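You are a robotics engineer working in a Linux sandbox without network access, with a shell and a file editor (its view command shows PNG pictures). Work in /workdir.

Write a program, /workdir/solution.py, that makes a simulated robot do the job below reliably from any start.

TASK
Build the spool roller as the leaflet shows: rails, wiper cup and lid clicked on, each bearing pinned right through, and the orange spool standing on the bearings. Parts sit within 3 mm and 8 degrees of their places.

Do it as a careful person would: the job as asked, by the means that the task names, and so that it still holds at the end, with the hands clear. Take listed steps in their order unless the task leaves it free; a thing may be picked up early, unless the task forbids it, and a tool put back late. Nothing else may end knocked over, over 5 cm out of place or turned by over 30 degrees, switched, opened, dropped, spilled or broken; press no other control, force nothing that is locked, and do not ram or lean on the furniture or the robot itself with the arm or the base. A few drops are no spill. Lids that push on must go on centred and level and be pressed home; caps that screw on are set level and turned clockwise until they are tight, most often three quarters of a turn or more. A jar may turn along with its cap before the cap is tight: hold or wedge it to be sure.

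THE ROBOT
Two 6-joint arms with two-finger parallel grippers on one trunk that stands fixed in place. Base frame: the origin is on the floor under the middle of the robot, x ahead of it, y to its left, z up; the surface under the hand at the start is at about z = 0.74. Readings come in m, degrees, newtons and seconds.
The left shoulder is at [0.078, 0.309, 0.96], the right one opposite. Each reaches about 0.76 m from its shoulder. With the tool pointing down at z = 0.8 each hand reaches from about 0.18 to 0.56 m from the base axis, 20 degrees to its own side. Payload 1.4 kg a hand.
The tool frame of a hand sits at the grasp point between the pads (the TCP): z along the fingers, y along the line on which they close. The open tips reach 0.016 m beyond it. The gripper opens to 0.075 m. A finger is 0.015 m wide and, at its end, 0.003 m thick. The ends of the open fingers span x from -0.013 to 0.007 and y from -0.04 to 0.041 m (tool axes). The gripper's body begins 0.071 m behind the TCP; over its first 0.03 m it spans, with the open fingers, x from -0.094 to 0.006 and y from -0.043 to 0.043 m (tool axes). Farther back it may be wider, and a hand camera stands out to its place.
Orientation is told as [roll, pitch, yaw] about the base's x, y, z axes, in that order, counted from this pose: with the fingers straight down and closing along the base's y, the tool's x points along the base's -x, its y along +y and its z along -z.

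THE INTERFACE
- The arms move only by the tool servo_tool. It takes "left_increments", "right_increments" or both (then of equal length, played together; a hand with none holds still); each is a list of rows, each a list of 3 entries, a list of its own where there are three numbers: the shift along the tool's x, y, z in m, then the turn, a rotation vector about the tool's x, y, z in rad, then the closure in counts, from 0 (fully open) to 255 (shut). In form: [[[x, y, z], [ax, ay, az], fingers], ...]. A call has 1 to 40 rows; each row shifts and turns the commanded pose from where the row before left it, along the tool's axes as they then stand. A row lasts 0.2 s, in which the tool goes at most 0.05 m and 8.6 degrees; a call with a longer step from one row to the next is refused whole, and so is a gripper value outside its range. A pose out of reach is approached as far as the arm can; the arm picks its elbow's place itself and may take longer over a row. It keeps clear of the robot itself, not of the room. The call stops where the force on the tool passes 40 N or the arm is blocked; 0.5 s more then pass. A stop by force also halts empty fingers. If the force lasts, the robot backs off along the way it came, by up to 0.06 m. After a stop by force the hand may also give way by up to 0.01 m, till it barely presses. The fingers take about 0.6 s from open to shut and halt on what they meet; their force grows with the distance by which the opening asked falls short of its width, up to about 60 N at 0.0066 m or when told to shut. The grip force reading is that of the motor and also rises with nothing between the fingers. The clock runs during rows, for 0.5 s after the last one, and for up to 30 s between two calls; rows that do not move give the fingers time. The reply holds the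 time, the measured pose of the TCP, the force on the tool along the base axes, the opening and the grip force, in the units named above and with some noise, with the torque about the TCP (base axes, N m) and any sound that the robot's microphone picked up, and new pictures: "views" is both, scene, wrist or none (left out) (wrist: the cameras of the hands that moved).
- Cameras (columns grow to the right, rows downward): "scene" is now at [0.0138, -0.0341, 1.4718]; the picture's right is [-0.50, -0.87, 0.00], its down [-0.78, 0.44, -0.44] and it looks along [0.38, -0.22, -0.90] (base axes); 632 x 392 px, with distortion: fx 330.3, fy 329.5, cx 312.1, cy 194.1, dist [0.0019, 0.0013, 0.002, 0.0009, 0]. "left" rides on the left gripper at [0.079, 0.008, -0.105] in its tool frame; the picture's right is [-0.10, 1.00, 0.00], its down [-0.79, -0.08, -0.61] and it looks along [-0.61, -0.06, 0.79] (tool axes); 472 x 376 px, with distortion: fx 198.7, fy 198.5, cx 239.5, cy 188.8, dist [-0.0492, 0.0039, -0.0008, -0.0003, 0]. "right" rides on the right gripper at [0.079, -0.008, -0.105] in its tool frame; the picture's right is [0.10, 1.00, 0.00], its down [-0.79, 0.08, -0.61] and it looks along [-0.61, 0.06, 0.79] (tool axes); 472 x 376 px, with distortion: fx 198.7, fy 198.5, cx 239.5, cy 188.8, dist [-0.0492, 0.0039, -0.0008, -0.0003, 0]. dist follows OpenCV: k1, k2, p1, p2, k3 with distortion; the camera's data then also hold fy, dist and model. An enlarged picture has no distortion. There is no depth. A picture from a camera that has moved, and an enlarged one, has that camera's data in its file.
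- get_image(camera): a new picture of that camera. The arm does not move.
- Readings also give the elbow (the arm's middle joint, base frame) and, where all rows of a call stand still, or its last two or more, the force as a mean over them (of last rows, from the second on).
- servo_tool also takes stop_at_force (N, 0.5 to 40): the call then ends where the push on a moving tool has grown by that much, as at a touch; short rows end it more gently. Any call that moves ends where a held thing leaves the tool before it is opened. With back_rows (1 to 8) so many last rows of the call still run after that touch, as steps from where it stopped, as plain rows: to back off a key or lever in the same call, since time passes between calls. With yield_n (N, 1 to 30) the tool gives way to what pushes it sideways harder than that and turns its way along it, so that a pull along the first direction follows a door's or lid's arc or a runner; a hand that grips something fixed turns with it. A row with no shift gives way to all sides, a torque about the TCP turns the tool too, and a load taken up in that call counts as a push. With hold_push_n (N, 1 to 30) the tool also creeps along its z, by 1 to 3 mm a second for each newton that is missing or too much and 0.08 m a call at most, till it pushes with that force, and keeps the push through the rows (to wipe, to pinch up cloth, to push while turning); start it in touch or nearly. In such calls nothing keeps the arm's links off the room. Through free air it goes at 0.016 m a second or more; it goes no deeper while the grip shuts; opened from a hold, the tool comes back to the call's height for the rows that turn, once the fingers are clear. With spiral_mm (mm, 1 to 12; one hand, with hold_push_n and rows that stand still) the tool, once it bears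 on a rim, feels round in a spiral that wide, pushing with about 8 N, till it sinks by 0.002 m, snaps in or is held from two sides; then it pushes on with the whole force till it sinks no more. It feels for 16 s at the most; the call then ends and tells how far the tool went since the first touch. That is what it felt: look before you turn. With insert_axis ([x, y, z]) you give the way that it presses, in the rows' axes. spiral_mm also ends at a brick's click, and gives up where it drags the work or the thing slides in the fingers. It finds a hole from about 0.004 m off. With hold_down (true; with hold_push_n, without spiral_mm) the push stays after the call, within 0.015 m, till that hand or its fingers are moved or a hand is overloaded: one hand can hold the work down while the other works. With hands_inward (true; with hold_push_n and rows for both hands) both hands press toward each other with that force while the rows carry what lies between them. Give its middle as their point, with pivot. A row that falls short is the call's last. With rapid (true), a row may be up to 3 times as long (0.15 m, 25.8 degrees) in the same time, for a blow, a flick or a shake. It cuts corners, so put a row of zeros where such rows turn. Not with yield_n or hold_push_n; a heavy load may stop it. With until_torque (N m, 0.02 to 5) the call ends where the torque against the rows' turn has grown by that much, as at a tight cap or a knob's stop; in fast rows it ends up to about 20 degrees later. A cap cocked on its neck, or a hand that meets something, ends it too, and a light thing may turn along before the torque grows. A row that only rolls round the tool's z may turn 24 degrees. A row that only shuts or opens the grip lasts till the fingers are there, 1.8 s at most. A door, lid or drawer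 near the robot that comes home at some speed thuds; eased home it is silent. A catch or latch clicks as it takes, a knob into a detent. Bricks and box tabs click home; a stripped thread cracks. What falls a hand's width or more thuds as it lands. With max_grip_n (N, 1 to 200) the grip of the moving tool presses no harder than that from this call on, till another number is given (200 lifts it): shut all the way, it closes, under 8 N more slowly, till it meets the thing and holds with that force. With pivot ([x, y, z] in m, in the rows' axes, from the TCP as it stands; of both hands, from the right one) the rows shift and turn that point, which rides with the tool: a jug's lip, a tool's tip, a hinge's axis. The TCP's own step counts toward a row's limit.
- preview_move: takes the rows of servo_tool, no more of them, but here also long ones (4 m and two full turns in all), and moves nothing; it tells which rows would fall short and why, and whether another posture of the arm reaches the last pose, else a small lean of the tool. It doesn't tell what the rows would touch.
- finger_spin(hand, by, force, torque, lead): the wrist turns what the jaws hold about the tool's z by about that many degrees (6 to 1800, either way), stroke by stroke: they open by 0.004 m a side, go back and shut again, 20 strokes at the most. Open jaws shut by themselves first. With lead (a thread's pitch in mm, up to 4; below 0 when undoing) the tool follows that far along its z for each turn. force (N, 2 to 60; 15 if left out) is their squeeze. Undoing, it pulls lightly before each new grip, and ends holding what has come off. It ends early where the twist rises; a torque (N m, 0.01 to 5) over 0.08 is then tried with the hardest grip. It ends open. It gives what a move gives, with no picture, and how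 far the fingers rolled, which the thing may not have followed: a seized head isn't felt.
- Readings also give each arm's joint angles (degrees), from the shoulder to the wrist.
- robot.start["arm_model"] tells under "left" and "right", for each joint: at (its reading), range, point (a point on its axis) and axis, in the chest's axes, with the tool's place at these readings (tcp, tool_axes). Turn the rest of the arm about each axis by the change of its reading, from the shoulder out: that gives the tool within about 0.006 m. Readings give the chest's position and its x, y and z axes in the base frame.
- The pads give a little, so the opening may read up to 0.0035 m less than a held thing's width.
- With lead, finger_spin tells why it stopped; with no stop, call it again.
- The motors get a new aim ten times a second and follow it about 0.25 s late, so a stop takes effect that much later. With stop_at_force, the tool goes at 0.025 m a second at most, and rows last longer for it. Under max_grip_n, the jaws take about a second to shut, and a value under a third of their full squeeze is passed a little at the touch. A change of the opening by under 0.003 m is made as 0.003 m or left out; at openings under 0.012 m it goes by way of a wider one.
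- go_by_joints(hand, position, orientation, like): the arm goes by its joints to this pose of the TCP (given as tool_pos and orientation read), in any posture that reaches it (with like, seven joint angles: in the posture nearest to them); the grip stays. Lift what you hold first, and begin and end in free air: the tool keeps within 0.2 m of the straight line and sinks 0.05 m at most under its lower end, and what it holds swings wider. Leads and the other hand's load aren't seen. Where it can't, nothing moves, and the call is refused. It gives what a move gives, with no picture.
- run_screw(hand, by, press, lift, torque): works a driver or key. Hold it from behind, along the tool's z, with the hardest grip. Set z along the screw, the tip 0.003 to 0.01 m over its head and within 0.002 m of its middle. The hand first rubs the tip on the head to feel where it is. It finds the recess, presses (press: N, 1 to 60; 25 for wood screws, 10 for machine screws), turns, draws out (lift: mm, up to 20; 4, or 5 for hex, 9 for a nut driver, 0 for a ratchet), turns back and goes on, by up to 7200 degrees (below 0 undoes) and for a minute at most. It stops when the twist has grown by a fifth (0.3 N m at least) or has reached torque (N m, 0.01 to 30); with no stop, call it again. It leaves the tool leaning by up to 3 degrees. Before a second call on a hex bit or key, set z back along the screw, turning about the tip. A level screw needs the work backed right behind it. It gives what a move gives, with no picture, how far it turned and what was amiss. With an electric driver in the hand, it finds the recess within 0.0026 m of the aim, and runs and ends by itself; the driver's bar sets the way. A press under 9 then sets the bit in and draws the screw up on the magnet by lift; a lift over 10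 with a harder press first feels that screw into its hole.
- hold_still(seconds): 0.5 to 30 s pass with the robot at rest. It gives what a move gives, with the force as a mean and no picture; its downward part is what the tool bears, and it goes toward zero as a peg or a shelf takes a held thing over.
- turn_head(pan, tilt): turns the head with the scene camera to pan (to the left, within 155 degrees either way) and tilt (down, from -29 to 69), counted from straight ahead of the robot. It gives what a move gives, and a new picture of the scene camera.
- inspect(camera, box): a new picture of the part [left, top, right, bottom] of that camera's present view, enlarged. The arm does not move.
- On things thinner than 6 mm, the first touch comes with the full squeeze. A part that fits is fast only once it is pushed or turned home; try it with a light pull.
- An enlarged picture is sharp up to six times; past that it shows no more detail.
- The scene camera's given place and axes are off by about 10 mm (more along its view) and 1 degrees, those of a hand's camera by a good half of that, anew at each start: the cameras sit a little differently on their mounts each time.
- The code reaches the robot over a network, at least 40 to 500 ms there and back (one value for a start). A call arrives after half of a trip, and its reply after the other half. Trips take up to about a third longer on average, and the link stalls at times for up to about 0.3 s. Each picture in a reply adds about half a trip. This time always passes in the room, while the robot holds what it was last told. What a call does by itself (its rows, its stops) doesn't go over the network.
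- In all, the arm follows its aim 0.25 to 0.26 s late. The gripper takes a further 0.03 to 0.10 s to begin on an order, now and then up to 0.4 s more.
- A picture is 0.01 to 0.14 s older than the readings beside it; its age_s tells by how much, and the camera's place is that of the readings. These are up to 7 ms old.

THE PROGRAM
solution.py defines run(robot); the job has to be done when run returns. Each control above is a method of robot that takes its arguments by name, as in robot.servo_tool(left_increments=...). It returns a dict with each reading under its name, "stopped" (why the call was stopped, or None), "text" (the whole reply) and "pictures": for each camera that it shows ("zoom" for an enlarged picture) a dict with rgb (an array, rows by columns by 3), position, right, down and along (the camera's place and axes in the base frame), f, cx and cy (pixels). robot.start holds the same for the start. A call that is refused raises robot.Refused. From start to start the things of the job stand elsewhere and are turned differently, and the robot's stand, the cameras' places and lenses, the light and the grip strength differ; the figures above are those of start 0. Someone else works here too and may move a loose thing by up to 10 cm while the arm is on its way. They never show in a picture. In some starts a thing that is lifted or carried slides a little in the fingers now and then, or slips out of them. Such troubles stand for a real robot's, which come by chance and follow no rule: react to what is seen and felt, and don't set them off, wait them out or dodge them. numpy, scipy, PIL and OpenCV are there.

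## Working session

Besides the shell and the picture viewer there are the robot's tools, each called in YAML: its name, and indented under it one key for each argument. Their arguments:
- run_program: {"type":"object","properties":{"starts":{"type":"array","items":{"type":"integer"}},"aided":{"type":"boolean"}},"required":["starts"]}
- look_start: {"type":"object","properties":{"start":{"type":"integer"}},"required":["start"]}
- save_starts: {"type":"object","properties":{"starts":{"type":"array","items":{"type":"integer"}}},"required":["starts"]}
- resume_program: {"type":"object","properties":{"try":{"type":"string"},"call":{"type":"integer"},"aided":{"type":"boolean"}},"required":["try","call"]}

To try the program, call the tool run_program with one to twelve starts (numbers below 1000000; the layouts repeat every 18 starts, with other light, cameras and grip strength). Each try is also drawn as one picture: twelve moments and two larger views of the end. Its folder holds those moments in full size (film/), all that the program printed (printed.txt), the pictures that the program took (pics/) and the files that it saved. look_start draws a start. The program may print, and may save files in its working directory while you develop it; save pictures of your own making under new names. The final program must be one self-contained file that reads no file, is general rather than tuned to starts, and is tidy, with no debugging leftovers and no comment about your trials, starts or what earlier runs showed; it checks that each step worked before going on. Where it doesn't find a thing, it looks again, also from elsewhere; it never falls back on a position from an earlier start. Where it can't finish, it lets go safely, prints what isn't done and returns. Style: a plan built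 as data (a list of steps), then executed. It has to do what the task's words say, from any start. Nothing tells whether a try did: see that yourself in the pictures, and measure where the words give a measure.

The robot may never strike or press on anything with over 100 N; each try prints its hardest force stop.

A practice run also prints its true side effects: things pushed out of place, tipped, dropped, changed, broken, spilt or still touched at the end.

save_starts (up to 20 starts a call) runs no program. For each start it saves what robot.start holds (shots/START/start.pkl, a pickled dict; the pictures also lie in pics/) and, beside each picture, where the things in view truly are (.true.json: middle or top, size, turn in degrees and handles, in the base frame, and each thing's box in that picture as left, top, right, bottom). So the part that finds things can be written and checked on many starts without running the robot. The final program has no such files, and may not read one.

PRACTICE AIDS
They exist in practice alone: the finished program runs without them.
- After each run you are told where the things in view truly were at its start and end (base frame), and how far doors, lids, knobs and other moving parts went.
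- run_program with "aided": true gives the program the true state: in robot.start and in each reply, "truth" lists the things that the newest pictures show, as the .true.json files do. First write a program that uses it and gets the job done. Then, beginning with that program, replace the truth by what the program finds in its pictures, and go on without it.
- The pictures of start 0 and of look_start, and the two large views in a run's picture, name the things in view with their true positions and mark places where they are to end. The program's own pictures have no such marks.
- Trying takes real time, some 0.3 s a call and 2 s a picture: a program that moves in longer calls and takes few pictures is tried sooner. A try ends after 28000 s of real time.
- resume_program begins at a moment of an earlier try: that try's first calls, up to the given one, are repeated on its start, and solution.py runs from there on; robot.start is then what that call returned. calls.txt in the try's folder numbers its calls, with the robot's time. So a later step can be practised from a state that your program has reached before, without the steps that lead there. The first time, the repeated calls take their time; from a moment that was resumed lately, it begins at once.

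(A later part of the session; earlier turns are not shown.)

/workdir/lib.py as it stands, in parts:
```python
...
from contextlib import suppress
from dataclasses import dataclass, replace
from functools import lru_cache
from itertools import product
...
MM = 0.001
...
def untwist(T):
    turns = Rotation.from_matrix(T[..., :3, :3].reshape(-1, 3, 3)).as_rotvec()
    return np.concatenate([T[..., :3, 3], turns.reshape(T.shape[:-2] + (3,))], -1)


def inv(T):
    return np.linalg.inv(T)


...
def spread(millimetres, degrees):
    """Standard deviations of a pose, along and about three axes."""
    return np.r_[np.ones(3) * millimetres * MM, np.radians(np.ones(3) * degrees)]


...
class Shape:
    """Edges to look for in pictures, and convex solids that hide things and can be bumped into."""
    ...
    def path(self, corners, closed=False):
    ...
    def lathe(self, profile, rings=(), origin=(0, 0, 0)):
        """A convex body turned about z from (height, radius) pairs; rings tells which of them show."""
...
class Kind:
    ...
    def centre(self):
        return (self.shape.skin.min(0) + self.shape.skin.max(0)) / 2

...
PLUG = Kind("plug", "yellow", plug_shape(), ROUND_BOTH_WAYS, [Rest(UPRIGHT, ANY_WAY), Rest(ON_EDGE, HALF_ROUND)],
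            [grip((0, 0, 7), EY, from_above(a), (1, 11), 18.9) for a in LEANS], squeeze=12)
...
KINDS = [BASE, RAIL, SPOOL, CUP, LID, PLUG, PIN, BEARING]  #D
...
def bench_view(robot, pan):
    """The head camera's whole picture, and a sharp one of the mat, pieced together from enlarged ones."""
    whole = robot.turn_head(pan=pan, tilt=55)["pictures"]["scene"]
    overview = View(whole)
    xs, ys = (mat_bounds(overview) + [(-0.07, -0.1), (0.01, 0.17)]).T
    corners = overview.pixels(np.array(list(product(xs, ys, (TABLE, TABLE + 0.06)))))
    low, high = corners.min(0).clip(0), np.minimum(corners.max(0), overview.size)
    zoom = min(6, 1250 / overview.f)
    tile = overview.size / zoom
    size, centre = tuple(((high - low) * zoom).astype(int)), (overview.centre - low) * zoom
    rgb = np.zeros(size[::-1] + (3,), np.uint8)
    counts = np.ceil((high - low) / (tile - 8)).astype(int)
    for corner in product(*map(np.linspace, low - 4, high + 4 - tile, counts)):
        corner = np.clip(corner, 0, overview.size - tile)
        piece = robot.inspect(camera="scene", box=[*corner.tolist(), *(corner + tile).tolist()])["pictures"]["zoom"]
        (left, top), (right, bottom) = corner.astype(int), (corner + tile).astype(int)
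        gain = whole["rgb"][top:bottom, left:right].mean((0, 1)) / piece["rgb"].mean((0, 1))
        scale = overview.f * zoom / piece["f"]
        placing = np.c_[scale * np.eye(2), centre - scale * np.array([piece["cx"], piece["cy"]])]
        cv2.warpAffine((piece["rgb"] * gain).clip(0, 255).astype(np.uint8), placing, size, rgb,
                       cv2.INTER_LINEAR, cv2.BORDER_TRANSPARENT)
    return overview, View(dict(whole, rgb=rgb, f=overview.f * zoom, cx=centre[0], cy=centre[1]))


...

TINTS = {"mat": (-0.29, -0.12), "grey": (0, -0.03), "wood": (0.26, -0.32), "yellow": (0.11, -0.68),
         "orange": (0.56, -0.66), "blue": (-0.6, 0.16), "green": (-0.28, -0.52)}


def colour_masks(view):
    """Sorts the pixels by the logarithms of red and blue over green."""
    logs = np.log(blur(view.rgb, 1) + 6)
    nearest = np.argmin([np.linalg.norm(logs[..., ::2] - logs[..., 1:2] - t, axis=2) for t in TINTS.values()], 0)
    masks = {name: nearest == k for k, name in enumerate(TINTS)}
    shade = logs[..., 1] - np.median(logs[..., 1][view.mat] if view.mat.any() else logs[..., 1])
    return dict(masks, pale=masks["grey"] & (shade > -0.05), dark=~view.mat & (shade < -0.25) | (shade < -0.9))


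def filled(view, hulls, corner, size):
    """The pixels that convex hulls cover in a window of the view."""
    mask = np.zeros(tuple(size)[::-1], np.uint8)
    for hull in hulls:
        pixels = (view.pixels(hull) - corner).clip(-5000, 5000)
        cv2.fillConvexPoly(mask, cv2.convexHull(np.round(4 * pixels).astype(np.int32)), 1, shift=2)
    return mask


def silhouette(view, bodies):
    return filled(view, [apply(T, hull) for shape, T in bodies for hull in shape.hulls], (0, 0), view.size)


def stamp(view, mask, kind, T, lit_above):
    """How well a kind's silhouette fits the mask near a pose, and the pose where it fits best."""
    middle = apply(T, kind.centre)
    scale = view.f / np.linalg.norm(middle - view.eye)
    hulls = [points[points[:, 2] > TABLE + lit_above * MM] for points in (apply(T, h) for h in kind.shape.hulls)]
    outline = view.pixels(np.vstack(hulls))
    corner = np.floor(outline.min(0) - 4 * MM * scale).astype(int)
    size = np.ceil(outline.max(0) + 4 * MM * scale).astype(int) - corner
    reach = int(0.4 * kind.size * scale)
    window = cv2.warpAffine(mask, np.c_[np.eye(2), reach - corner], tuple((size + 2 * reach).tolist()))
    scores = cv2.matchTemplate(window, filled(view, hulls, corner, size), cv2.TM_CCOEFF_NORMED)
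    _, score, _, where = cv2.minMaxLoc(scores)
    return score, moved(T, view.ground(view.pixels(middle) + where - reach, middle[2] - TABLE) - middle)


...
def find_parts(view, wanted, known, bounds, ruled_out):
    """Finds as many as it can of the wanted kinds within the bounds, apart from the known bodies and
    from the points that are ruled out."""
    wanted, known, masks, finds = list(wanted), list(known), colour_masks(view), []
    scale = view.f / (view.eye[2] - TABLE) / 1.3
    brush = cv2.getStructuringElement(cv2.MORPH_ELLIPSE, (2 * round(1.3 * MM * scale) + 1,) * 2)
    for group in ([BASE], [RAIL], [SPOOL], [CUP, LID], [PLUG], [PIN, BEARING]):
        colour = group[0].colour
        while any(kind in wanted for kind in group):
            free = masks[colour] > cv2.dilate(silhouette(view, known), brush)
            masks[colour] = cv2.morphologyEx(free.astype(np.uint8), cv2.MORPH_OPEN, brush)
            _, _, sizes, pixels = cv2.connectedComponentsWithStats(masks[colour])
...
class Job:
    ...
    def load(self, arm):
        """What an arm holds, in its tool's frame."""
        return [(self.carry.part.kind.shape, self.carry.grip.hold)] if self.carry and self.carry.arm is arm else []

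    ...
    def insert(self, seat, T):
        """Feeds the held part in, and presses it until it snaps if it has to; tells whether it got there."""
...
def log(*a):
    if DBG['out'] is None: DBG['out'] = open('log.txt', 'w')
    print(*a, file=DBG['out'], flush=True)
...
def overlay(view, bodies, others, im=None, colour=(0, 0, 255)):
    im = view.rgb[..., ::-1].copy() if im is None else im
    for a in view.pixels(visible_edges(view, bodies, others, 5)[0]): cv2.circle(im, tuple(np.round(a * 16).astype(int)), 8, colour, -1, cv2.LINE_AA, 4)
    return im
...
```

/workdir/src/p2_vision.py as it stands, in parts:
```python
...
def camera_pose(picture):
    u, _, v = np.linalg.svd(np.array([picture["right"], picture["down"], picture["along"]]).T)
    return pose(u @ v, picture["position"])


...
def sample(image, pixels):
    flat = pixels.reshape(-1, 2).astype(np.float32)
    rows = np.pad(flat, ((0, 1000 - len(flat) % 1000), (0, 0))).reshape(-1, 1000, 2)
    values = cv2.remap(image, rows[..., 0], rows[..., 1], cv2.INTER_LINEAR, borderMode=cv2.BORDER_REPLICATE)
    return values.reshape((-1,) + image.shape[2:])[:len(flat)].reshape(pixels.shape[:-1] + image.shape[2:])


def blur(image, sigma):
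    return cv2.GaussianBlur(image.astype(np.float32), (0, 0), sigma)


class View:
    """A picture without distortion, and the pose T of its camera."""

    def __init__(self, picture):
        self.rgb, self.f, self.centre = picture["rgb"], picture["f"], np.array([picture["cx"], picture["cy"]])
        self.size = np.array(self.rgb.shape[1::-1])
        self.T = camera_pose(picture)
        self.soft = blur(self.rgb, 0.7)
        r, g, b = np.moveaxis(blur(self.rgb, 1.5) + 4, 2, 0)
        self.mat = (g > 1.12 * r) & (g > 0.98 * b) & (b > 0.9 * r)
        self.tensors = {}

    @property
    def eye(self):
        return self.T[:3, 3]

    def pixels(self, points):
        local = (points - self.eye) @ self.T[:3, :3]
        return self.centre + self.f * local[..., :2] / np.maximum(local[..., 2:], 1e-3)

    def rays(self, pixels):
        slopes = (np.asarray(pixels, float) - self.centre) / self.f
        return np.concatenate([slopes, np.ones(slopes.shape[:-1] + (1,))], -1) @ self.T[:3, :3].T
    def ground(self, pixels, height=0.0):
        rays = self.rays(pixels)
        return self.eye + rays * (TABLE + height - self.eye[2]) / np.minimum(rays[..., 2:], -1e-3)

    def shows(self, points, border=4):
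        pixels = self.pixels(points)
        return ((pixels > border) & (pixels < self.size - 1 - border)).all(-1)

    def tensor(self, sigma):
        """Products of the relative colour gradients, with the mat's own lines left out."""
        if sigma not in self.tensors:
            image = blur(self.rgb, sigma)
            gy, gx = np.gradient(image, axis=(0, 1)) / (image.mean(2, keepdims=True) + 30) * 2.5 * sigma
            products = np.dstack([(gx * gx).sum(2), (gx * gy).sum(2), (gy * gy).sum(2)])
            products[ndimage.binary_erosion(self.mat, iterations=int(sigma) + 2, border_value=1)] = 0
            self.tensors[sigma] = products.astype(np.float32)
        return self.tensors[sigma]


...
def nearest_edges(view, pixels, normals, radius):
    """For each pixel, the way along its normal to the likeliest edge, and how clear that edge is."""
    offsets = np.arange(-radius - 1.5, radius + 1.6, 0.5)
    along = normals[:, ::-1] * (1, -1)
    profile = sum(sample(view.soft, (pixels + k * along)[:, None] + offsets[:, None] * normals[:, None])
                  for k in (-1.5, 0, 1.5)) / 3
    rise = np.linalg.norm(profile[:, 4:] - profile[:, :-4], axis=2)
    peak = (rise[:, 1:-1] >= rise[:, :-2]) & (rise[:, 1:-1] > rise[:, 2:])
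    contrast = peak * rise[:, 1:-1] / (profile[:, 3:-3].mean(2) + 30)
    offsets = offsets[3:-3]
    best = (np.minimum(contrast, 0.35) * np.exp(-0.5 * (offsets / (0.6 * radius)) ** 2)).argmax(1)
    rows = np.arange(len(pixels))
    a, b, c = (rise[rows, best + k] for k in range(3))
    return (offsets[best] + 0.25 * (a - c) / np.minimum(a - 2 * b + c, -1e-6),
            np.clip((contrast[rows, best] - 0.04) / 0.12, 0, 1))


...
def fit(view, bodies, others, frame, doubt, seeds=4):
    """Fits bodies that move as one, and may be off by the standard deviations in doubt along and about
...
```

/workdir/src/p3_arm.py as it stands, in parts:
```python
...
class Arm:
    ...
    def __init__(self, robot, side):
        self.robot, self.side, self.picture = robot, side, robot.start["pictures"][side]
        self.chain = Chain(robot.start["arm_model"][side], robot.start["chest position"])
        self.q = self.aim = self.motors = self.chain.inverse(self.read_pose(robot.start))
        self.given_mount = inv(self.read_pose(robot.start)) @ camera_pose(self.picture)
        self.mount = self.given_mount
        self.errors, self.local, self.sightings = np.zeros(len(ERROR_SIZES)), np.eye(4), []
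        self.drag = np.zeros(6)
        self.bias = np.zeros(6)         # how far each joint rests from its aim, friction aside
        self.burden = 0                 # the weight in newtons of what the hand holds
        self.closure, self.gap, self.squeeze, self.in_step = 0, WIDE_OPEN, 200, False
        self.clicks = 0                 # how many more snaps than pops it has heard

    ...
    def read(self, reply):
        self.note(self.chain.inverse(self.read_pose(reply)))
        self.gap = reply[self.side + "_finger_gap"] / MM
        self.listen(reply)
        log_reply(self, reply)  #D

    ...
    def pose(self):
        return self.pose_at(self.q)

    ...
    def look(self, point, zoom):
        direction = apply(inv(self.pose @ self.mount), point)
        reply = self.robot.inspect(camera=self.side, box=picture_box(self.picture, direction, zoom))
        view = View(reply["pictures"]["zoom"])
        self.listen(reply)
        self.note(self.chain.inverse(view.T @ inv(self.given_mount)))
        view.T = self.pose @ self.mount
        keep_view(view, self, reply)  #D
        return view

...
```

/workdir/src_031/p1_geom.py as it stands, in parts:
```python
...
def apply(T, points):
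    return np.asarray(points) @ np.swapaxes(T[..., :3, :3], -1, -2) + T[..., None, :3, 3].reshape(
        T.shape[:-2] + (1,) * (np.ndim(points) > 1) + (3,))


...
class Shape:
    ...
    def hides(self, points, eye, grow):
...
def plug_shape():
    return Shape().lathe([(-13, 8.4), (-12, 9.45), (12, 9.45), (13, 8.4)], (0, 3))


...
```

View /tmp/m.png

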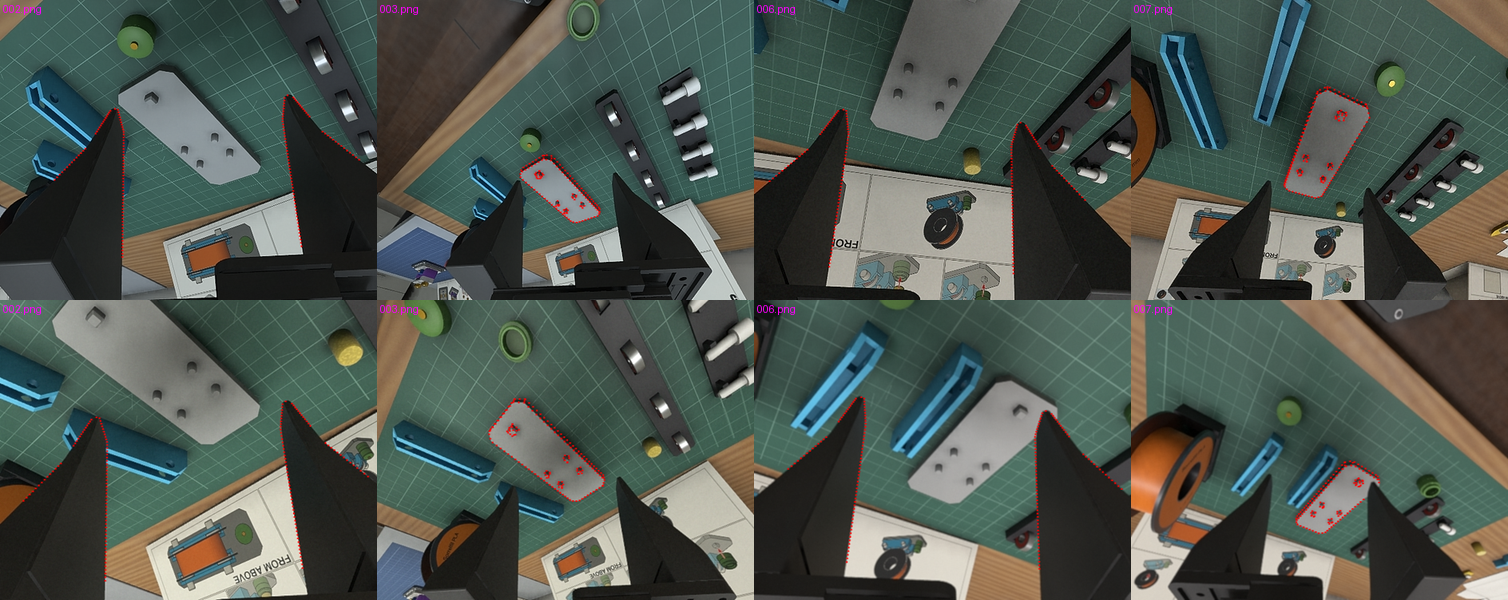

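```bash
cd /workdir && python3 - <<'E'
def sub(path, old, new):
    s=open(path).read(); assert s.count(old)==1,(path,old,s.count(old)); open(path,'w').write(s.replace(old,new))
V='src/p2_vision.py'; S='src/p5_survey.py'; A='src/p3_arm.py'
sub(V,'''class View:
    """A picture without distortion, and the pose T of its camera."""

    def __init__(self, picture):
        self.rgb, self.f, self.centre = picture["rgb"], picture["f"], np.array([picture["cx"], picture["cy"]])
        self.size = np.array(self.rgb.shape[1::-1])
        self.T = camera_pose(picture)
        self.soft = blur(self.rgb, 0.7)
        r, g, b = np.moveaxis(blur(self.rgb, 1.5) + 4, 2, 0)
        self.mat = (g > 1.12 * r) & (g > 0.98 * b) & (b > 0.9 * r)
        self.tensors = {}
''','''TINTS = {"mat": (-0.29, -0.12), "grey": (0, -0.03), "wood": (0.26, -0.32), "yellow": (0.11, -0.68),
         "orange": (0.56, -0.66), "blue": (-0.6, 0.16), "green": (-0.28, -0.52)}


class View:
    """A picture without distortion, and the pose T of its camera. Tints are the logarithms of red and blue
    over green; the camera's colour cast is taken from the mat unless it is given."""

    def __init__(self, picture, cast=None):
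        self.rgb, self.f, self.centre = picture["rgb"], picture["f"], np.array([picture["cx"], picture["cy"]])
        self.size = np.array(self.rgb.shape[1::-1])
        self.T = camera_pose(picture)
        self.soft = blur(self.rgb, 0.7)
        self.logs = np.log(blur(self.rgb, 1.2) + 6)
        tints = self.logs[..., ::2] - self.logs[..., 1:2]
        self.cast = self.colour_cast(tints) if cast is None else cast
        self.tints = tints - self.cast
        red, blue = np.moveaxis(self.tints, 2, 0)
        self.mat = (red < -0.11) & (blue < 0.02) & (blue > red - 0.1)
        self.heeded, self.tensors = np.ones(self.mat.shape, np.float32), {}

    def colour_cast(self, tints):
        pixels = np.argwhere(np.linalg.norm(tints - TINTS["mat"], axis=2) < 0.27)
        before_robot = (np.abs(self.ground(pixels[:, ::-1])[:, :2] - (0.45, 0)) < (0.25, 0.4)).all(1)
        greens = tints[tuple(pixels[before_robot].T)]
        return np.median(greens, 0) - TINTS["mat"] if len(greens) > 1000 else np.zeros(2)

    @cached_property
    def masks(self):
        """The pixels of each colour."""
        nearest = np.argmin([np.linalg.norm(self.tints - tint, axis=2) for tint in TINTS.values()], 0)
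        masks = {name: nearest == k for k, name in enumerate(TINTS)}
        shade = self.logs[..., 1] - np.median(self.logs[..., 1][self.mat if self.mat.any() else ...])
        return dict(masks, pale=masks["grey"] & (shade > -0.05), dark=~self.mat & (shade < -0.25) | (shade < -0.9))

    def only(self, *colours):
        """The same view, blind to all edges that do not border on one of the colours."""
        mask = np.any([self.masks[colour] for colour in colours], 0).astype(np.float32)
        view = copy(self)
        view.heeded, view.tensors = cv2.dilate(cv2.erode(mask, np.ones((2, 2))), np.ones((8, 8))), {}
        return view
''')
sub(V,'''            self.tensors[sigma] = products.astype(np.float32)''','''            self.tensors[sigma] = (products * self.heeded[..., None]).astype(np.float32)''')
sub(V,'''    offsets = offsets[3:-3]
''','''    offsets = offsets[3:-3]
    contrast *= sample(view.heeded, pixels[:, None] + offsets[:, None] * normals[:, None])
''')
s=open(S).read(); a=s.index('TINTS = {'); b=s.index('def filled(')
open(S,'w').write(s[:a]+s[b:])
sub(S,'colour_masks(view), []','dict(view.masks), []')
sub(S,'cx=centre[0], cy=centre[1]))','cx=centre[0], cy=centre[1]), overview.cast)')
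sub(A,'''        view = View(reply["pictures"]["zoom"])
''','''        view = View(reply["pictures"]["zoom"], self.cast)
        self.cast = view.cast
''')
sub(A,'''        self.mount = self.given_mount
''','''        self.mount, self.cast = self.given_mount, None
''')
sub('src/p1_geom.py','from functools import lru_cache','from functools import cached_property, lru_cache')
sub('src/p1_geom.py','from dataclasses import','from copy import copy\nfrom dataclasses import')
E
python3 build.py lib; cat > dev/fits.py <<'E'
import sys; sys.path.insert(0,'/workdir/dev')
from data import *
import lib
lib.show_fit=lambda *a: None; lib.log=lambda *a: None
BYN={len(k.shape.skin):k for k in KINDS}
class Run:
    def __init__(s,folder):
        s.folder=folder; s.shapes={}; s.casts={}; s.name=folder.split('start')[1]
    def shape(s,k):
        if k not in s.shapes: s.shapes[k]=Shape(); s.shapes[k].__dict__.update(pickle.load(open(s.folder+'/v/shape%d.pkl'%k,'rb')))
        return s.shapes[k]
    def view(s,n):
        d=pickle.load(open(s.folder+'/v/%03d.pkl'%n,'rb'))
        if d['side'] not in s.casts:
            for f in sorted(glob.glob(s.folder+'/v/[0-9][0-9][0-9].pkl')):
                e=pickle.load(open(f,'rb'))
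                if e['side']==d['side']: s.casts[d['side']]=View(e['picture']).cast; break
        v=View(d['picture'],s.casts[d['side']]); v.info=d; return v
    def fits(s):
        for f in sorted(glob.glob(s.folder+'/v/*_fit*.pkl')):
            n,k=map(int,re.findall(r'(\d+)_fit(\d+)',f)[0]); d=pickle.load(open(f,'rb'))
            for key in ('bodies','others'): d[key]=[(s.shape(i),T) for i,T in d[key]]
            d['kind']=BYN.get(len(d['bodies'][0][0].skin)) if len(d['bodies'])==1 else None
            sd=tuple(np.round(d['doubt'][:3]/MM,1))
            d['what']={(3,3,.4):'pick',(1.5,.3,1.5):'firm',(6,.3,6):'slid',(1.5,1.5,1.5):'seat',(1.5,4.5,1.5):'seat'}.get(sd,'other')
            d['n'],d['k']=n,k
            yield d
def runs(p): return [Run(f) for f in sorted(glob.glob('/workdir/runs/%s*'%p))]
E
cat > /tmp/t.py <<'E'
import sys; sys.path.insert(0,'/workdir/dev')
from fits import *
ims=[]
for r in runs('032'):
    for d in r.fits():
        if d['kind'] is PLUG and d['what']=='firm' and not (r.name=='266' and d['n']>65):
            v=r.view(d['n']); v.T=d['T']; tool=d['frame']; S,T=d['bodies'][0]; w=v.only('yellow'); out=[]
            for sx,sy in ((1,1),(1,v.info['gap']/18.9),(1,v.info['gap']/18.9+.03),(1.08,v.info['gap']/18.9),(1.15,v.info['gap']/18.9)):
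                F=pose(tool[:3,:3],T[:3,3]); T2=F@np.diag([sx,sy,1,1])@inv(F)@T
                f=fit(w,[(S,T2)],d['others'],d['frame'],d['doubt']); x=untwist(inv(tool)@f.change@tool)/spread(1,1)
                out.append('%.2f/%d(%.1f,%.1f)'%(f.match,f.count,x[0],x[2]))
                if sx==1 and sy==v.info['gap']/18.9:
                    im=v.rgb[...,::-1].copy(); im[w.heeded==0]//=2; im=overlay(v,[(S,f.change@T2)],d['others'],im); c=v.pixels(T[:3,3]).astype(int); ims.append(cv2.resize(cv2.getRectSubPix(im,(130,130),tuple(map(float,c))),None,fx=2,fy=2))
                    g=fit(w,[(S,T2)],d['others'],d['frame'],spread((6,.3,6),(.4,3,.4))); x=untwist(inv(tool)@g.change@tool)/spread(1,1); wide='%.2f(%.1f,%.1f)'%(g.match,x[0],x[2])
            print(r.name,d['n'],'%.2f'%d['match'],*out,'wide',wide,'gap %.1f'%v.info['gap'])
ims+=[0*ims[0]]*(-len(ims)%7)
cv2.imwrite('/tmp/m.png',np.vstack([np.hstack(ims[i:i+7]) for i in range(0,len(ims),7)]))
E
python3 /tmp/t.py
```

```text
253 64 0.46 0.37/36(1.3,1.1) 0.65/52(1.1,0.6) 0.70/50(1.0,0.8) 0.65/53(1.7,0.8) 0.67/53(1.5,1.0) wide 0.67(3.8,-1.3) gap 14.0
253 65 0.46 0.40/67(-0.4,-0.2) 0.46/102(0.5,-1.1) 0.55/102(0.6,-1.2) 0.45/105(0.6,-0.7) 0.41/107(0.4,-0.2) wide 0.60(3.5,-4.4) gap 14.0
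255 64 0.43 0.36/23(-0.0,0.1) 0.77/34(0.1,-0.1) 0.77/34(-0.1,0.1) 0.68/36(0.7,0.3) 0.69/36(0.5,0.4) wide 0.77(0.3,-0.4) gap 14.1
255 65 0.45 0.31/73(0.4,0.2) 0.60/103(0.4,-0.7) 0.69/98(0.2,-0.4) 0.60/106(1.0,-0.6) 0.56/108(0.8,-0.1) wide 0.72(3.0,-3.5) gap 14.1
259 66 0.19 0.34/24(0.7,0.7) 0.72/32(1.0,1.0) 0.76/31(1.0,1.0) 0.56/31(0.6,0.5) 0.49/31(0.3,0.2) wide 0.72(1.0,1.1) gap 14.4
259 67 0.61 0.43/70(-0.0,0.1) 0.58/99(-0.0,-0.1) 0.61/89(0.3,-0.4) 0.53/99(-0.2,0.0) 0.50/100(-0.4,0.2) wide 0.57(3.5,-3.6) gap 14.4
260 64 0.49 0.48/29(-0.5,-0.3) 0.60/48(-0.7,-0.6) 0.66/46(-0.7,-0.6) 0.58/50(-0.1,-0.3) 0.58/50(-0.1,-0.0) wide 0.55(2.0,-3.4) gap 14.3
260 65 0.52 0.38/60(-0.4,-0.1) 0.49/97(-0.2,-0.5) 0.59/90(-0.2,-0.5) 0.46/99(-0.5,-0.0) 0.39/101(-0.7,0.1) wide 0.59(3.8,-5.1) gap 14.3
263 66 0.53 0.48/23(-0.2,-0.2) 0.83/34(-0.9,-0.9) 0.81/33(-0.9,-0.8) 0.74/34(-0.3,-0.5) 0.80/52(-0.3,-0.4) wide 0.84(-0.9,-1.0) gap 14.6
263 67 0.52 0.44/69(-0.4,-0.5) 0.63/99(-0.6,-1.1) 0.66/97(-0.9,-0.6) 0.59/101(-0.5,-0.6) 0.50/103(-0.1,-0.3) wide 0.65(0.4,-2.1) gap 14.6
264 64 0.51 0.32/35(-0.1,-0.0) 0.64/53(-0.3,-0.2) 0.72/52(-0.3,-0.2) 0.51/54(0.0,0.1) 0.54/54(0.3,0.3) wide 0.66(-0.4,-0.2) gap 13.8
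264 65 0.43 0.30/69(-0.7,-0.4) 0.53/104(-0.4,-0.8) 0.61/104(-0.5,-0.7) 0.51/106(-0.6,-0.4) 0.48/108(-0.8,-0.1) wide 0.59(1.4,-2.5) gap 13.8
265 64 0.64 0.54/28(-1.0,-0.8) 0.76/49(-1.0,-1.0) 0.80/45(-1.0,-0.9) 0.69/50(-1.0,-0.8) 0.75/58(-0.5,-0.4) wide 0.78(-1.0,-1.1) gap 13.8
265 65 0.55 0.49/54(-0.0,-0.1) 0.58/99(-0.1,-0.1) 0.66/90(-0.0,-0.1) 0.47/117(-0.5,0.3) 0.51/100(-0.0,-0.1) wide 0.57(1.3,-1.5) gap 13.8
266 65 0.44 0.42/21(0.7,0.5) 0.69/32(0.4,0.3) 0.70/31(0.5,0.4) 0.67/32(1.1,0.6) 0.61/32(0.8,0.4) wide 0.65(3.4,-2.6) gap 14.4
267 68 0.48 0.33/22(0.8,0.7) 0.63/34(1.1,0.8) 0.73/32(1.1,0.9) 0.58/35(1.1,0.9) 0.59/35(1.3,0.9) wide 0.64(3.1,-0.9) gap 14.1
267 69 0.56 0.40/68(0.2,0.2) 0.45/103(0.4,-0.1) 0.61/96(0.6,-0.3) 0.54/105(1.2,-0.3) 0.55/107(1.1,-0.1) wide 0.60(3.3,-3.2) gap 14.1
267 70 0.62 0.63/21(0.3,0.2) 0.57/35(0.1,0.2) 0.50/33(0.2,0.1) 0.53/35(-0.1,0.0) 0.50/35(-0.4,-0.2) wide 0.51(1.6,-1.5) gap 14.1
267 71 0.67 0.54/61(-0.0,-0.1) 0.41/102(-0.4,0.2) 0.44/97(0.1,-0.3) 0.39/103(-0.3,-0.3) 0.40/110(-0.1,0.6) wide 0.50(5.9,-7.3) gap 14.1
268 64 0.55 0.55/19(-0.5,-0.5) 0.44/33(-0.1,-0.1) 0.51/32(-0.2,-0.2) 0.65/32(-0.7,-0.8) 0.63/32(-0.6,-0.5) wide 0.70(-1.1,-1.7) gap 13.8
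268 65 0.60 0.48/52(-0.2,-0.5) 0.43/110(-0.9,-0.2) 0.68/88(-0.5,-0.9) 0.45/112(-0.0,-0.5) 0.42/114(-0.1,0.0) wide 0.57(-2.2,1.2) gap 13.8
```

View /tmp/m.png

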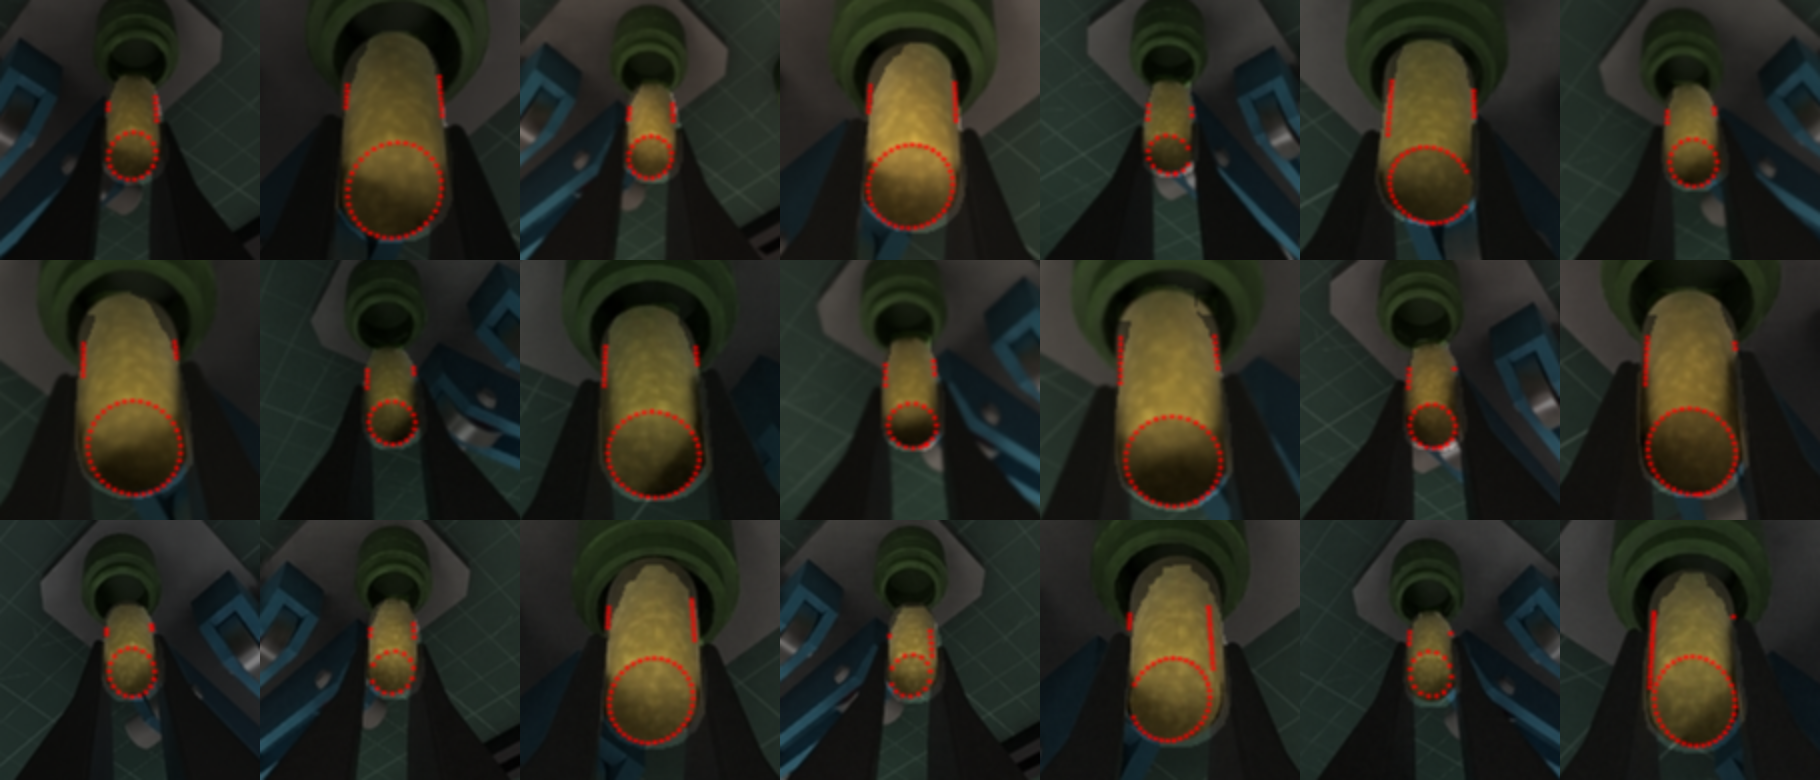

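```bash
cd /workdir && cat > /tmp/t.py <<'E'
import sys; sys.path.insert(0,'/workdir/dev')
from fits import *
data=[]
for r in runs('032'):
    for d in r.fits():
        if d['kind'] is PLUG and d['what']=='firm' and not (r.name=='266' and d['n']>65) and not (r.name=='267' and d['n']>69):
            v=r.view(d['n']); v.T=d['T']; data.append((v,d))
def trial(h,rad,sx,add,cols,sd=1.5):
    o=[]
    S=Shape().lathe([(-h,rad),(h,rad)],(0,1))
    for v,d in data:
        tool=d['frame']; T=d['bodies'][0][1]; F=pose(tool[:3,:3],T[:3,3]); T2=F@np.diag([sx,(v.info['gap']+add)/18.9,1,1])@inv(F)@T
        f=fit(v.only(*cols) if cols else v,[(S,T2)],d['others'],tool,spread((sd,.3,sd),(.4,3,.4))); x=untwist(inv(tool)@f.change@tool)/spread(1,1); o.append((f.match,x[0],x[2],x[4]))
    o=np.array(o); print(h,rad,sx,add,cols,sd,'mean',o.mean(0),'sd',o.std(0),'min %.2f'%o[:,0].min())
for a in [(12.6,9.3,1,.7,()),(12.6,9.3,1,.7,('yellow',)),(12.6,9.3,1,.7,('yellow','green')),(12.6,9.3,1,0,()),(12.6,9.3,1,1.4,()),(12.2,9.3,1,.7,()),(13,9.3,1,.7,()),(12.6,9.3,1.08,.7,()),(12.6,9.3,.94,.7,()),(12.6,9.3,1,.7,(),6),(12.6,9.3,1,.7,('yellow',),6)]: trial(*a)
E
python3 /tmp/t.py
```

```text
12.6 9.3 1 0.7 () 1.5 mean [ 0.72 -0.15  0.14  0.15] sd [0.1  0.77 0.57 1.8 ] min 0.53
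12.6 9.3 1 0.7 ('yellow',) 1.5 mean [ 0.54 -0.25  0.26  0.01] sd [0.11 0.76 0.51 1.51] min 0.32
12.6 9.3 1 0.7 ('yellow', 'green') 1.5 mean [ 0.68 -0.18  0.17  0.11] sd [0.08 0.76 0.53 1.75] min 0.52
12.6 9.3 1 0 () 1.5 mean [ 0.65 -0.17  0.12  0.61] sd [0.09 0.74 0.53 1.66] min 0.50
12.6 9.3 1 1.4 () 1.5 mean [ 0.78 -0.2   0.05 -0.41] sd [0.07 0.7  0.69 1.65] min 0.63
12.2 9.3 1 0.7 () 1.5 mean [ 0.76 -0.25 -0.14  1.11] sd [0.08 0.9  0.57 1.61] min 0.65
13 9.3 1 0.7 () 1.5 mean [ 0.67  0.02  0.28 -0.48] sd [0.1  0.68 0.56 2.07] min 0.47
12.6 9.3 1.08 0.7 () 1.5 mean [ 0.61  0.1  -0.27  1.43] sd [0.06 0.71 0.46 2.65] min 0.48
12.6 9.3 0.94 0.7 () 1.5 mean [ 0.78  0.12 -0.3   0.64] sd [0.05 0.9  0.62 1.43] min 0.69
12.6 9.3 1 0.7 () 6 mean [ 0.75 -1.03  1.11  1.07] sd [0.08 1.97 1.55 1.92] min 0.62
12.6 9.3 1 0.7 ('yellow',) 6 mean [ 0.58 -1.48  1.59  0.93] sd [0.1  1.84 1.21 1.66] min 0.37
```

```bash
cd /workdir && python3 - <<'E'
def sub(path, old, new):
    s=open(path).read(); assert s.count(old)==1,(path,old,s.count(old)); open(path,'w').write(s.replace(old,new))
V='src/p2_vision.py'
s=open(V).read(); a=s.index('\n    def only('); b=s.index('\n    @property\n    def eye')
open(V,'w').write(s[:a]+s[b:])
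sub(V,'(products * self.heeded[..., None]).astype','products.astype')
sub(V,'''    contrast *= sample(view.heeded, pixels[:, None] + offsets[:, None] * normals[:, None])
''','')
sub(V,'self.heeded, self.tensors = np.ones(self.mat.shape, np.float32), {}','self.tensors = {}')
sub('src/p1_geom.py','from copy import copy\n','')
sub('src/p1_geom.py','Shape().lathe([(-13, 8.4), (-12, 9.45), (12, 9.45), (13, 8.4)], (0, 3))','Shape().lathe([(-12.5, 9.2), (12.5, 9.2)], (0, 1))')
E
python3 build.py lib; cat > /tmp/t.py <<'E'
import sys; sys.path.insert(0,'/workdir/dev')
from fits import *
BYN[len(Shape().lathe([(-13, 8.4), (-12, 9.45), (12, 9.45), (13, 8.4)], (0, 3)).skin)]=PLUG
def share(view,shape,T,others,colour):
    points=apply(T,shape.skin); seen=view.shows(points)
    for other,place in [(shape,T)]+others: seen[seen]=~other.hides(apply(inv(place),points[seen]),apply(inv(place),view.eye),-0.15*MM)
    if not seen.any(): return 0
    px=view.pixels(points[seen]); return sample(view.masks[colour].astype(np.float32),px+0.25*(px.mean(0)-px)).mean()
out={}
for r in runs('032'):
    last=None
    for d in r.fits():
        if d['kind'] and d['what']!='other':
            if last!=d['n']: v=r.view(d['n']); last=d['n']
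            v.T=d['T']; S,T=d['bodies'][0]; k=d['kind']
            s=share(v,S,d['change']@T,d['others'],{'pale':'grey'}.get(k.colour,k.colour))
            out.setdefault((k.name,d['what']),[]).append((s,d['match'],r.name,d['n']))
for k,a in sorted(out.items()):
    a.sort(); print(k,len(a),'share p50 %.2f'%np.median([x[0] for x in a]),'match p5/50',np.percentile([x[1] for x in a],(5,50)),' '.join('%.2f/%.2f(%s:%d)'%x for x in a[:5]))
E
python3 /tmp/t.py
```

```text
('bearing', 'pick') 44 share p50 1.00 match p5/50 [0.64 0.84] 0.81/0.62(253:18) 0.84/0.78(264:18) 0.88/0.85(263:18) 0.88/0.85(254:18) 0.89/0.69(267:18)
('bearing', 'seat') 44 share p50 0.82 match p5/50 [0.72 0.82] 0.57/0.80(264:29) 0.59/0.75(263:29) 0.60/0.74(266:30) 0.62/0.70(264:21) 0.65/0.95(255:29)
('cup', 'firm') 20 share p50 1.00 match p5/50 [0.7  0.74] 1.00/0.70(267:64) 1.00/0.66(265:60) 1.00/0.70(255:60) 1.00/0.70(263:62) 1.00/0.72(260:60)
('cup', 'pick') 10 share p50 1.00 match p5/50 [0.68 0.73] 1.00/0.73(253:58) 1.00/0.67(259:60) 1.00/0.68(255:58) 1.00/0.72(267:62) 1.00/0.72(260:58)
('cup', 'seat') 10 share p50 1.00 match p5/50 [0.73 0.77] 1.00/0.72(260:62) 1.00/0.74(259:64) 1.00/0.76(263:64) 1.00/0.77(255:62) 1.00/0.77(264:62)
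('cup', 'slid') 20 share p50 1.00 match p5/50 [0.7  0.74] 1.00/0.67(265:60) 1.00/0.70(255:60) 1.00/0.71(263:62) 1.00/0.71(267:64) 1.00/0.72(264:60)
('lid', 'firm') 19 share p50 0.75 match p5/50 [0.64 0.72] 0.70/0.86(263:70) 0.71/0.72(268:69) 0.72/0.70(259:71) 0.73/0.64(255:69) 0.74/0.62(265:69)
('lid', 'pick') 10 share p50 0.79 match p5/50 [0.75 0.82] 0.76/0.89(263:69) 0.77/0.84(253:67) 0.78/0.73(265:67) 0.78/0.78(255:67) 0.78/0.78(259:69)
('lid', 'seat') 9 share p50 0.81 match p5/50 [0.78 0.85] 0.79/0.80(265:70) 0.79/0.76(255:70) 0.80/0.81(268:70) 0.80/0.87(259:72) 0.81/0.90(264:70)
('lid', 'slid') 19 share p50 0.76 match p5/50 [0.65 0.78] 0.70/0.86(263:70) 0.71/0.71(268:69) 0.71/0.63(265:69) 0.72/0.73(259:71) 0.73/0.79(259:70)
('pin', 'firm') 111 share p50 1.00 match p5/50 [0.74 0.88] 0.98/0.81(254:35) 1.00/0.68(263:49) 1.00/0.70(264:52) 1.00/0.71(255:52) 1.00/0.72(264:45)
('pin', 'pick') 69 share p50 1.00 match p5/50 [0.83 0.89] 0.00/0.16(267:53) 1.00/0.82(264:51) 1.00/0.82(255:51) 1.00/0.83(264:34) 1.00/0.84(255:39)
('pin', 'seat') 95 share p50 1.00 match p5/50 [0.61 0.83] 0.00/0.27(254:59) 0.00/0.30(254:61) 0.40/0.49(254:60) 0.54/0.53(254:58) 0.88/0.87(254:38)
('pin', 'slid') 111 share p50 1.00 match p5/50 [0.75 0.89] 0.98/0.85(254:35) 1.00/0.84(260:47) 1.00/0.68(263:49) 1.00/0.71(264:52) 1.00/0.71(255:52)
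('plug', 'firm') 27 share p50 0.75 match p5/50 [0.31 0.52] 0.00/0.30(266:68) 0.00/0.40(266:67) 0.00/0.73(266:70) 0.00/0.79(266:71) 0.00/0.98(266:72)
('plug', 'pick') 10 share p50 0.93 match p5/50 [0.65 0.73] 0.85/0.73(267:67) 0.89/0.77(268:63) 0.92/0.72(255:63) 0.93/0.73(264:63) 0.93/0.77(263:65)
('plug', 'seat') 13 share p50 1.00 match p5/50 [0.41 0.65] 0.00/0.97(266:73) 1.00/0.40(267:74) 1.00/0.42(267:72) 1.00/0.49(267:73) 1.00/0.50(267:75)
('plug', 'slid') 27 share p50 0.76 match p5/50 [0.44 0.61] 0.00/0.64(266:66) 0.00/0.66(266:67) 0.00/0.83(266:71) 0.00/0.87(266:70) 0.00/0.91(266:68)
('rail', 'firm') 47 share p50 0.91 match p5/50 [0.75 0.86] 0.67/0.89(254:15) 0.68/0.86(260:16) 0.69/0.89(254:16) 0.69/0.90(254:12) 0.69/0.85(260:15)
('rail', 'pick') 25 share p50 1.00 match p5/50 [0.79 0.9 ] 0.00/0.46(258:32) 0.97/0.94(263:10) 0.99/0.79(258:18) 1.00/0.79(259:10) 1.00/0.87(254:14)
('rail', 'seat') 23 share p50 1.00 match p5/50 [0.8 0.9] 0.77/0.80(265:17) 0.90/0.90(254:17) 0.93/0.89(263:13) 0.98/0.90(254:13) 0.99/0.83(259:17)
('rail', 'slid') 47 share p50 0.93 match p5/50 [0.78 0.86] 0.67/0.89(254:15) 0.68/0.86(260:16) 0.69/0.89(254:16) 0.69/0.90(254:12) 0.69/0.85(260:15)
('spool', 'firm') 18 share p50 0.63 match p5/50 [0.76 0.84] 0.58/0.81(259:75) 0.60/0.80(259:74) 0.60/0.81(266:80) 0.60/0.76(266:79) 0.61/0.84(253:73)
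('spool', 'pick') 9 share p50 0.79 match p5/50 [0.72 0.78] 0.74/0.72(265:71) 0.75/0.77(259:73) 0.78/0.78(253:71) 0.79/0.81(264:71) 0.79/0.78(255:71)
('spool', 'seat') 9 share p50 0.66 match p5/50 [0.75 0.79] 0.63/0.86(264:74) 0.64/0.78(266:81) 0.65/0.79(253:74) 0.66/0.77(260:74) 0.66/0.86(268:74)
('spool', 'slid') 18 share p50 0.62 match p5/50 [0.76 0.84] 0.58/0.82(259:75) 0.60/0.80(259:74) 0.60/0.77(266:79) 0.60/0.81(266:80) 0.61/0.85(255:73)
```

```bash
cd /workdir && for f in runs/032*/log.txt; do grep -n -B9 -A4 "pinched.*gap \(13.5\|25.5\)" $f | grep -v "   mat\|learn\|fit match" | cut -c1-110; grep -B5 -A6 "pop" $f | grep -v "   mat\|learn\|fit match" | cut -c1-110| sed "s/^/${f:14:3} /"; done; grep -h "^END" runs/032*/log.txt; grep -c "held up" runs/032*/log.txt | tr '\n' ' '
```

```text
255    feed left 22.3 [ 0.63 -0.01  0.24] strain 5.0 stalls 0 rot [ 0.03 -0.08  0.03]
255    feed left 21.9 [ 0.55 -0.01  0.72] strain 6.8 stalls 1 rot [ 0.12 -0.09  0.14]
255    feed left 21.6 [-0.2   0.    0.56] strain 7.4 stalls 2 rot [0.42 0.16 0.35]
255    feed left 21.3 [-0.15  0.    0.51] strain 9.2 stalls 3 rot [0.51 0.25 0.62]
255    feed left 21.1 [-0.37  0.    0.57] strain 11.2 stalls 4 rot [0.4  0.17 0.55]
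255    !! 399.6 None ['heard: pop']
255    feed left 20.0 [-0.21  0.    0.85] strain 12.8 stalls 0 rot [0.33 0.27 0.3 ]
255    !! 400.7 None ['heard: snap']
255    feed left 22.0 [-0.11  0.   -0.18] strain 2.4 stalls 0 rot [-0.08 -0.25 -0.16]
255    feed left 21.6 [ 0.67 -0.01  1.78] strain 3.3 stalls 1 rot [-0.19 -0.34 -0.08]
255    feed left 21.3 [ 0.74 -0.01  0.45] strain 5.6 stalls 2 rot [0.21 0.65 0.08]
255    feed left 21.1 [ 0.7  -0.01  1.3 ] strain 7.8 stalls 3 rot [0.23 0.18 0.33]
259    settle [ 0.17  0.16 -0.6 ]
259    pinch gap 42.5 [-1.49 -0.22 -2.21]
259    pinch gap 38.6 [-1.6  -2.43 -1.41]
259    pinch gap 34.6 [-1.15 -3.92 -0.51]
259    pinch gap 32.4 [-1.33 -4.95 -0.52]
259    !! 397.2 None ['heard: pop']
259   pinched far left pin gap 32.4 clicks -1
259    !! 398.9 None ['heard: snap']
259   view 38 left far left pin t 400.3 call 251
656-   settle [ 0.43 -0.63 -1.03]
657-   settle [-1.92 -1.24 -1.44]
658-   settle [1.82 1.38 0.03]
659-   settle [-1.83 -1.77 -5.93]
660-   settle [-0.7  -0.95 -1.36]
661-   pinch gap 40.5 [1.23 0.82 3.36]
662-   pinch gap 36.7 [1.31 2.26 3.86]
663-   pinch gap 33.5 [1.47 3.31 5.63]
664-   pinch gap 32.7 [1.8  3.16 6.22]
665:  pinched near right pin gap 13.5 clicks 0
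666-  view 57 right near right pin t 639.8 call 405
754-   settle [-0.39 -0.51 -0.38]
755-   settle [2.36 0.1  1.12]
756-   settle [ 0.78 -1.31 -2.02]
757-   settle [ 0.49 -0.93 -1.92]
758-   settle [-0.21 -0.68 -1.92]
759-   pinch gap 39.9 [-0.96  1.51 -0.13]
760-   pinch gap 35.7 [-1.09  3.14  1.1 ]
761-   pinch gap 35.7 [-0.23  4.22  2.77]
762-   pinch gap 32.3 [0.64 5.62 3.52]
763:  pinched near right pin gap 25.5 clicks 0
764-  view 61 right near right pin t 775.7 call 447
END 0 left; t 997.9 calls 559 cpu 75 strains [2.4  4.81 7.2  7.79]
END 5 left; t 698.1 calls 495 cpu 94 strains [2.75 5.13 7.9  9.75]
END 0 left; t 968.6 calls 573 cpu 75 strains [ 2.58  4.72  8.44 10.63]
END 13 left; t 933.0 calls 576 cpu 247 strains [1.72 3.04 3.87 3.91]
END 0 left; t 971.3 calls 585 cpu 79 strains [3.21 5.71 7.62 8.8 ]
END 0 left; t 967.8 calls 564 cpu 80 strains [2.59 4.77 6.62 8.1 ]
END 0 left; t 969.9 calls 581 cpu 102 strains [3.25 5.24 6.54 7.8 ]
END 0 left; t 866.0 calls 542 cpu 77 strains [2.66 4.86 7.25 8.13]
END 0 left; t 866.3 calls 539 cpu 79 strains [2.82 5.82 8.5  9.85]
END 0 left; t 987.9 calls 602 cpu 92 strains [ 2.29  5.05  7.65 11.47]
END 3 left; t 1650.5 calls 949 cpu 159 strains [ 2.57  4.79  6.93 17.32]
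END 0 left; t 1139.7 calls 530 cpu 79 strains [2.53 4.87 6.95 7.56]
runs/032_start253/log.txt:0 runs/032_start254/log.txt:0 runs/032_start255/log.txt:0 runs/032_start258/log.txt:0 runs/032_start259/log.txt:0 runs/032_start260/log.txt:0 runs/032_start263/log.txt:0 runs/032_start264/log.txt:0 runs/032_start265/log.txt:0 runs/032_start266/log.txt:0 runs/032_start267/log.txt:1 runs/032_start268/log.txt:0 
```

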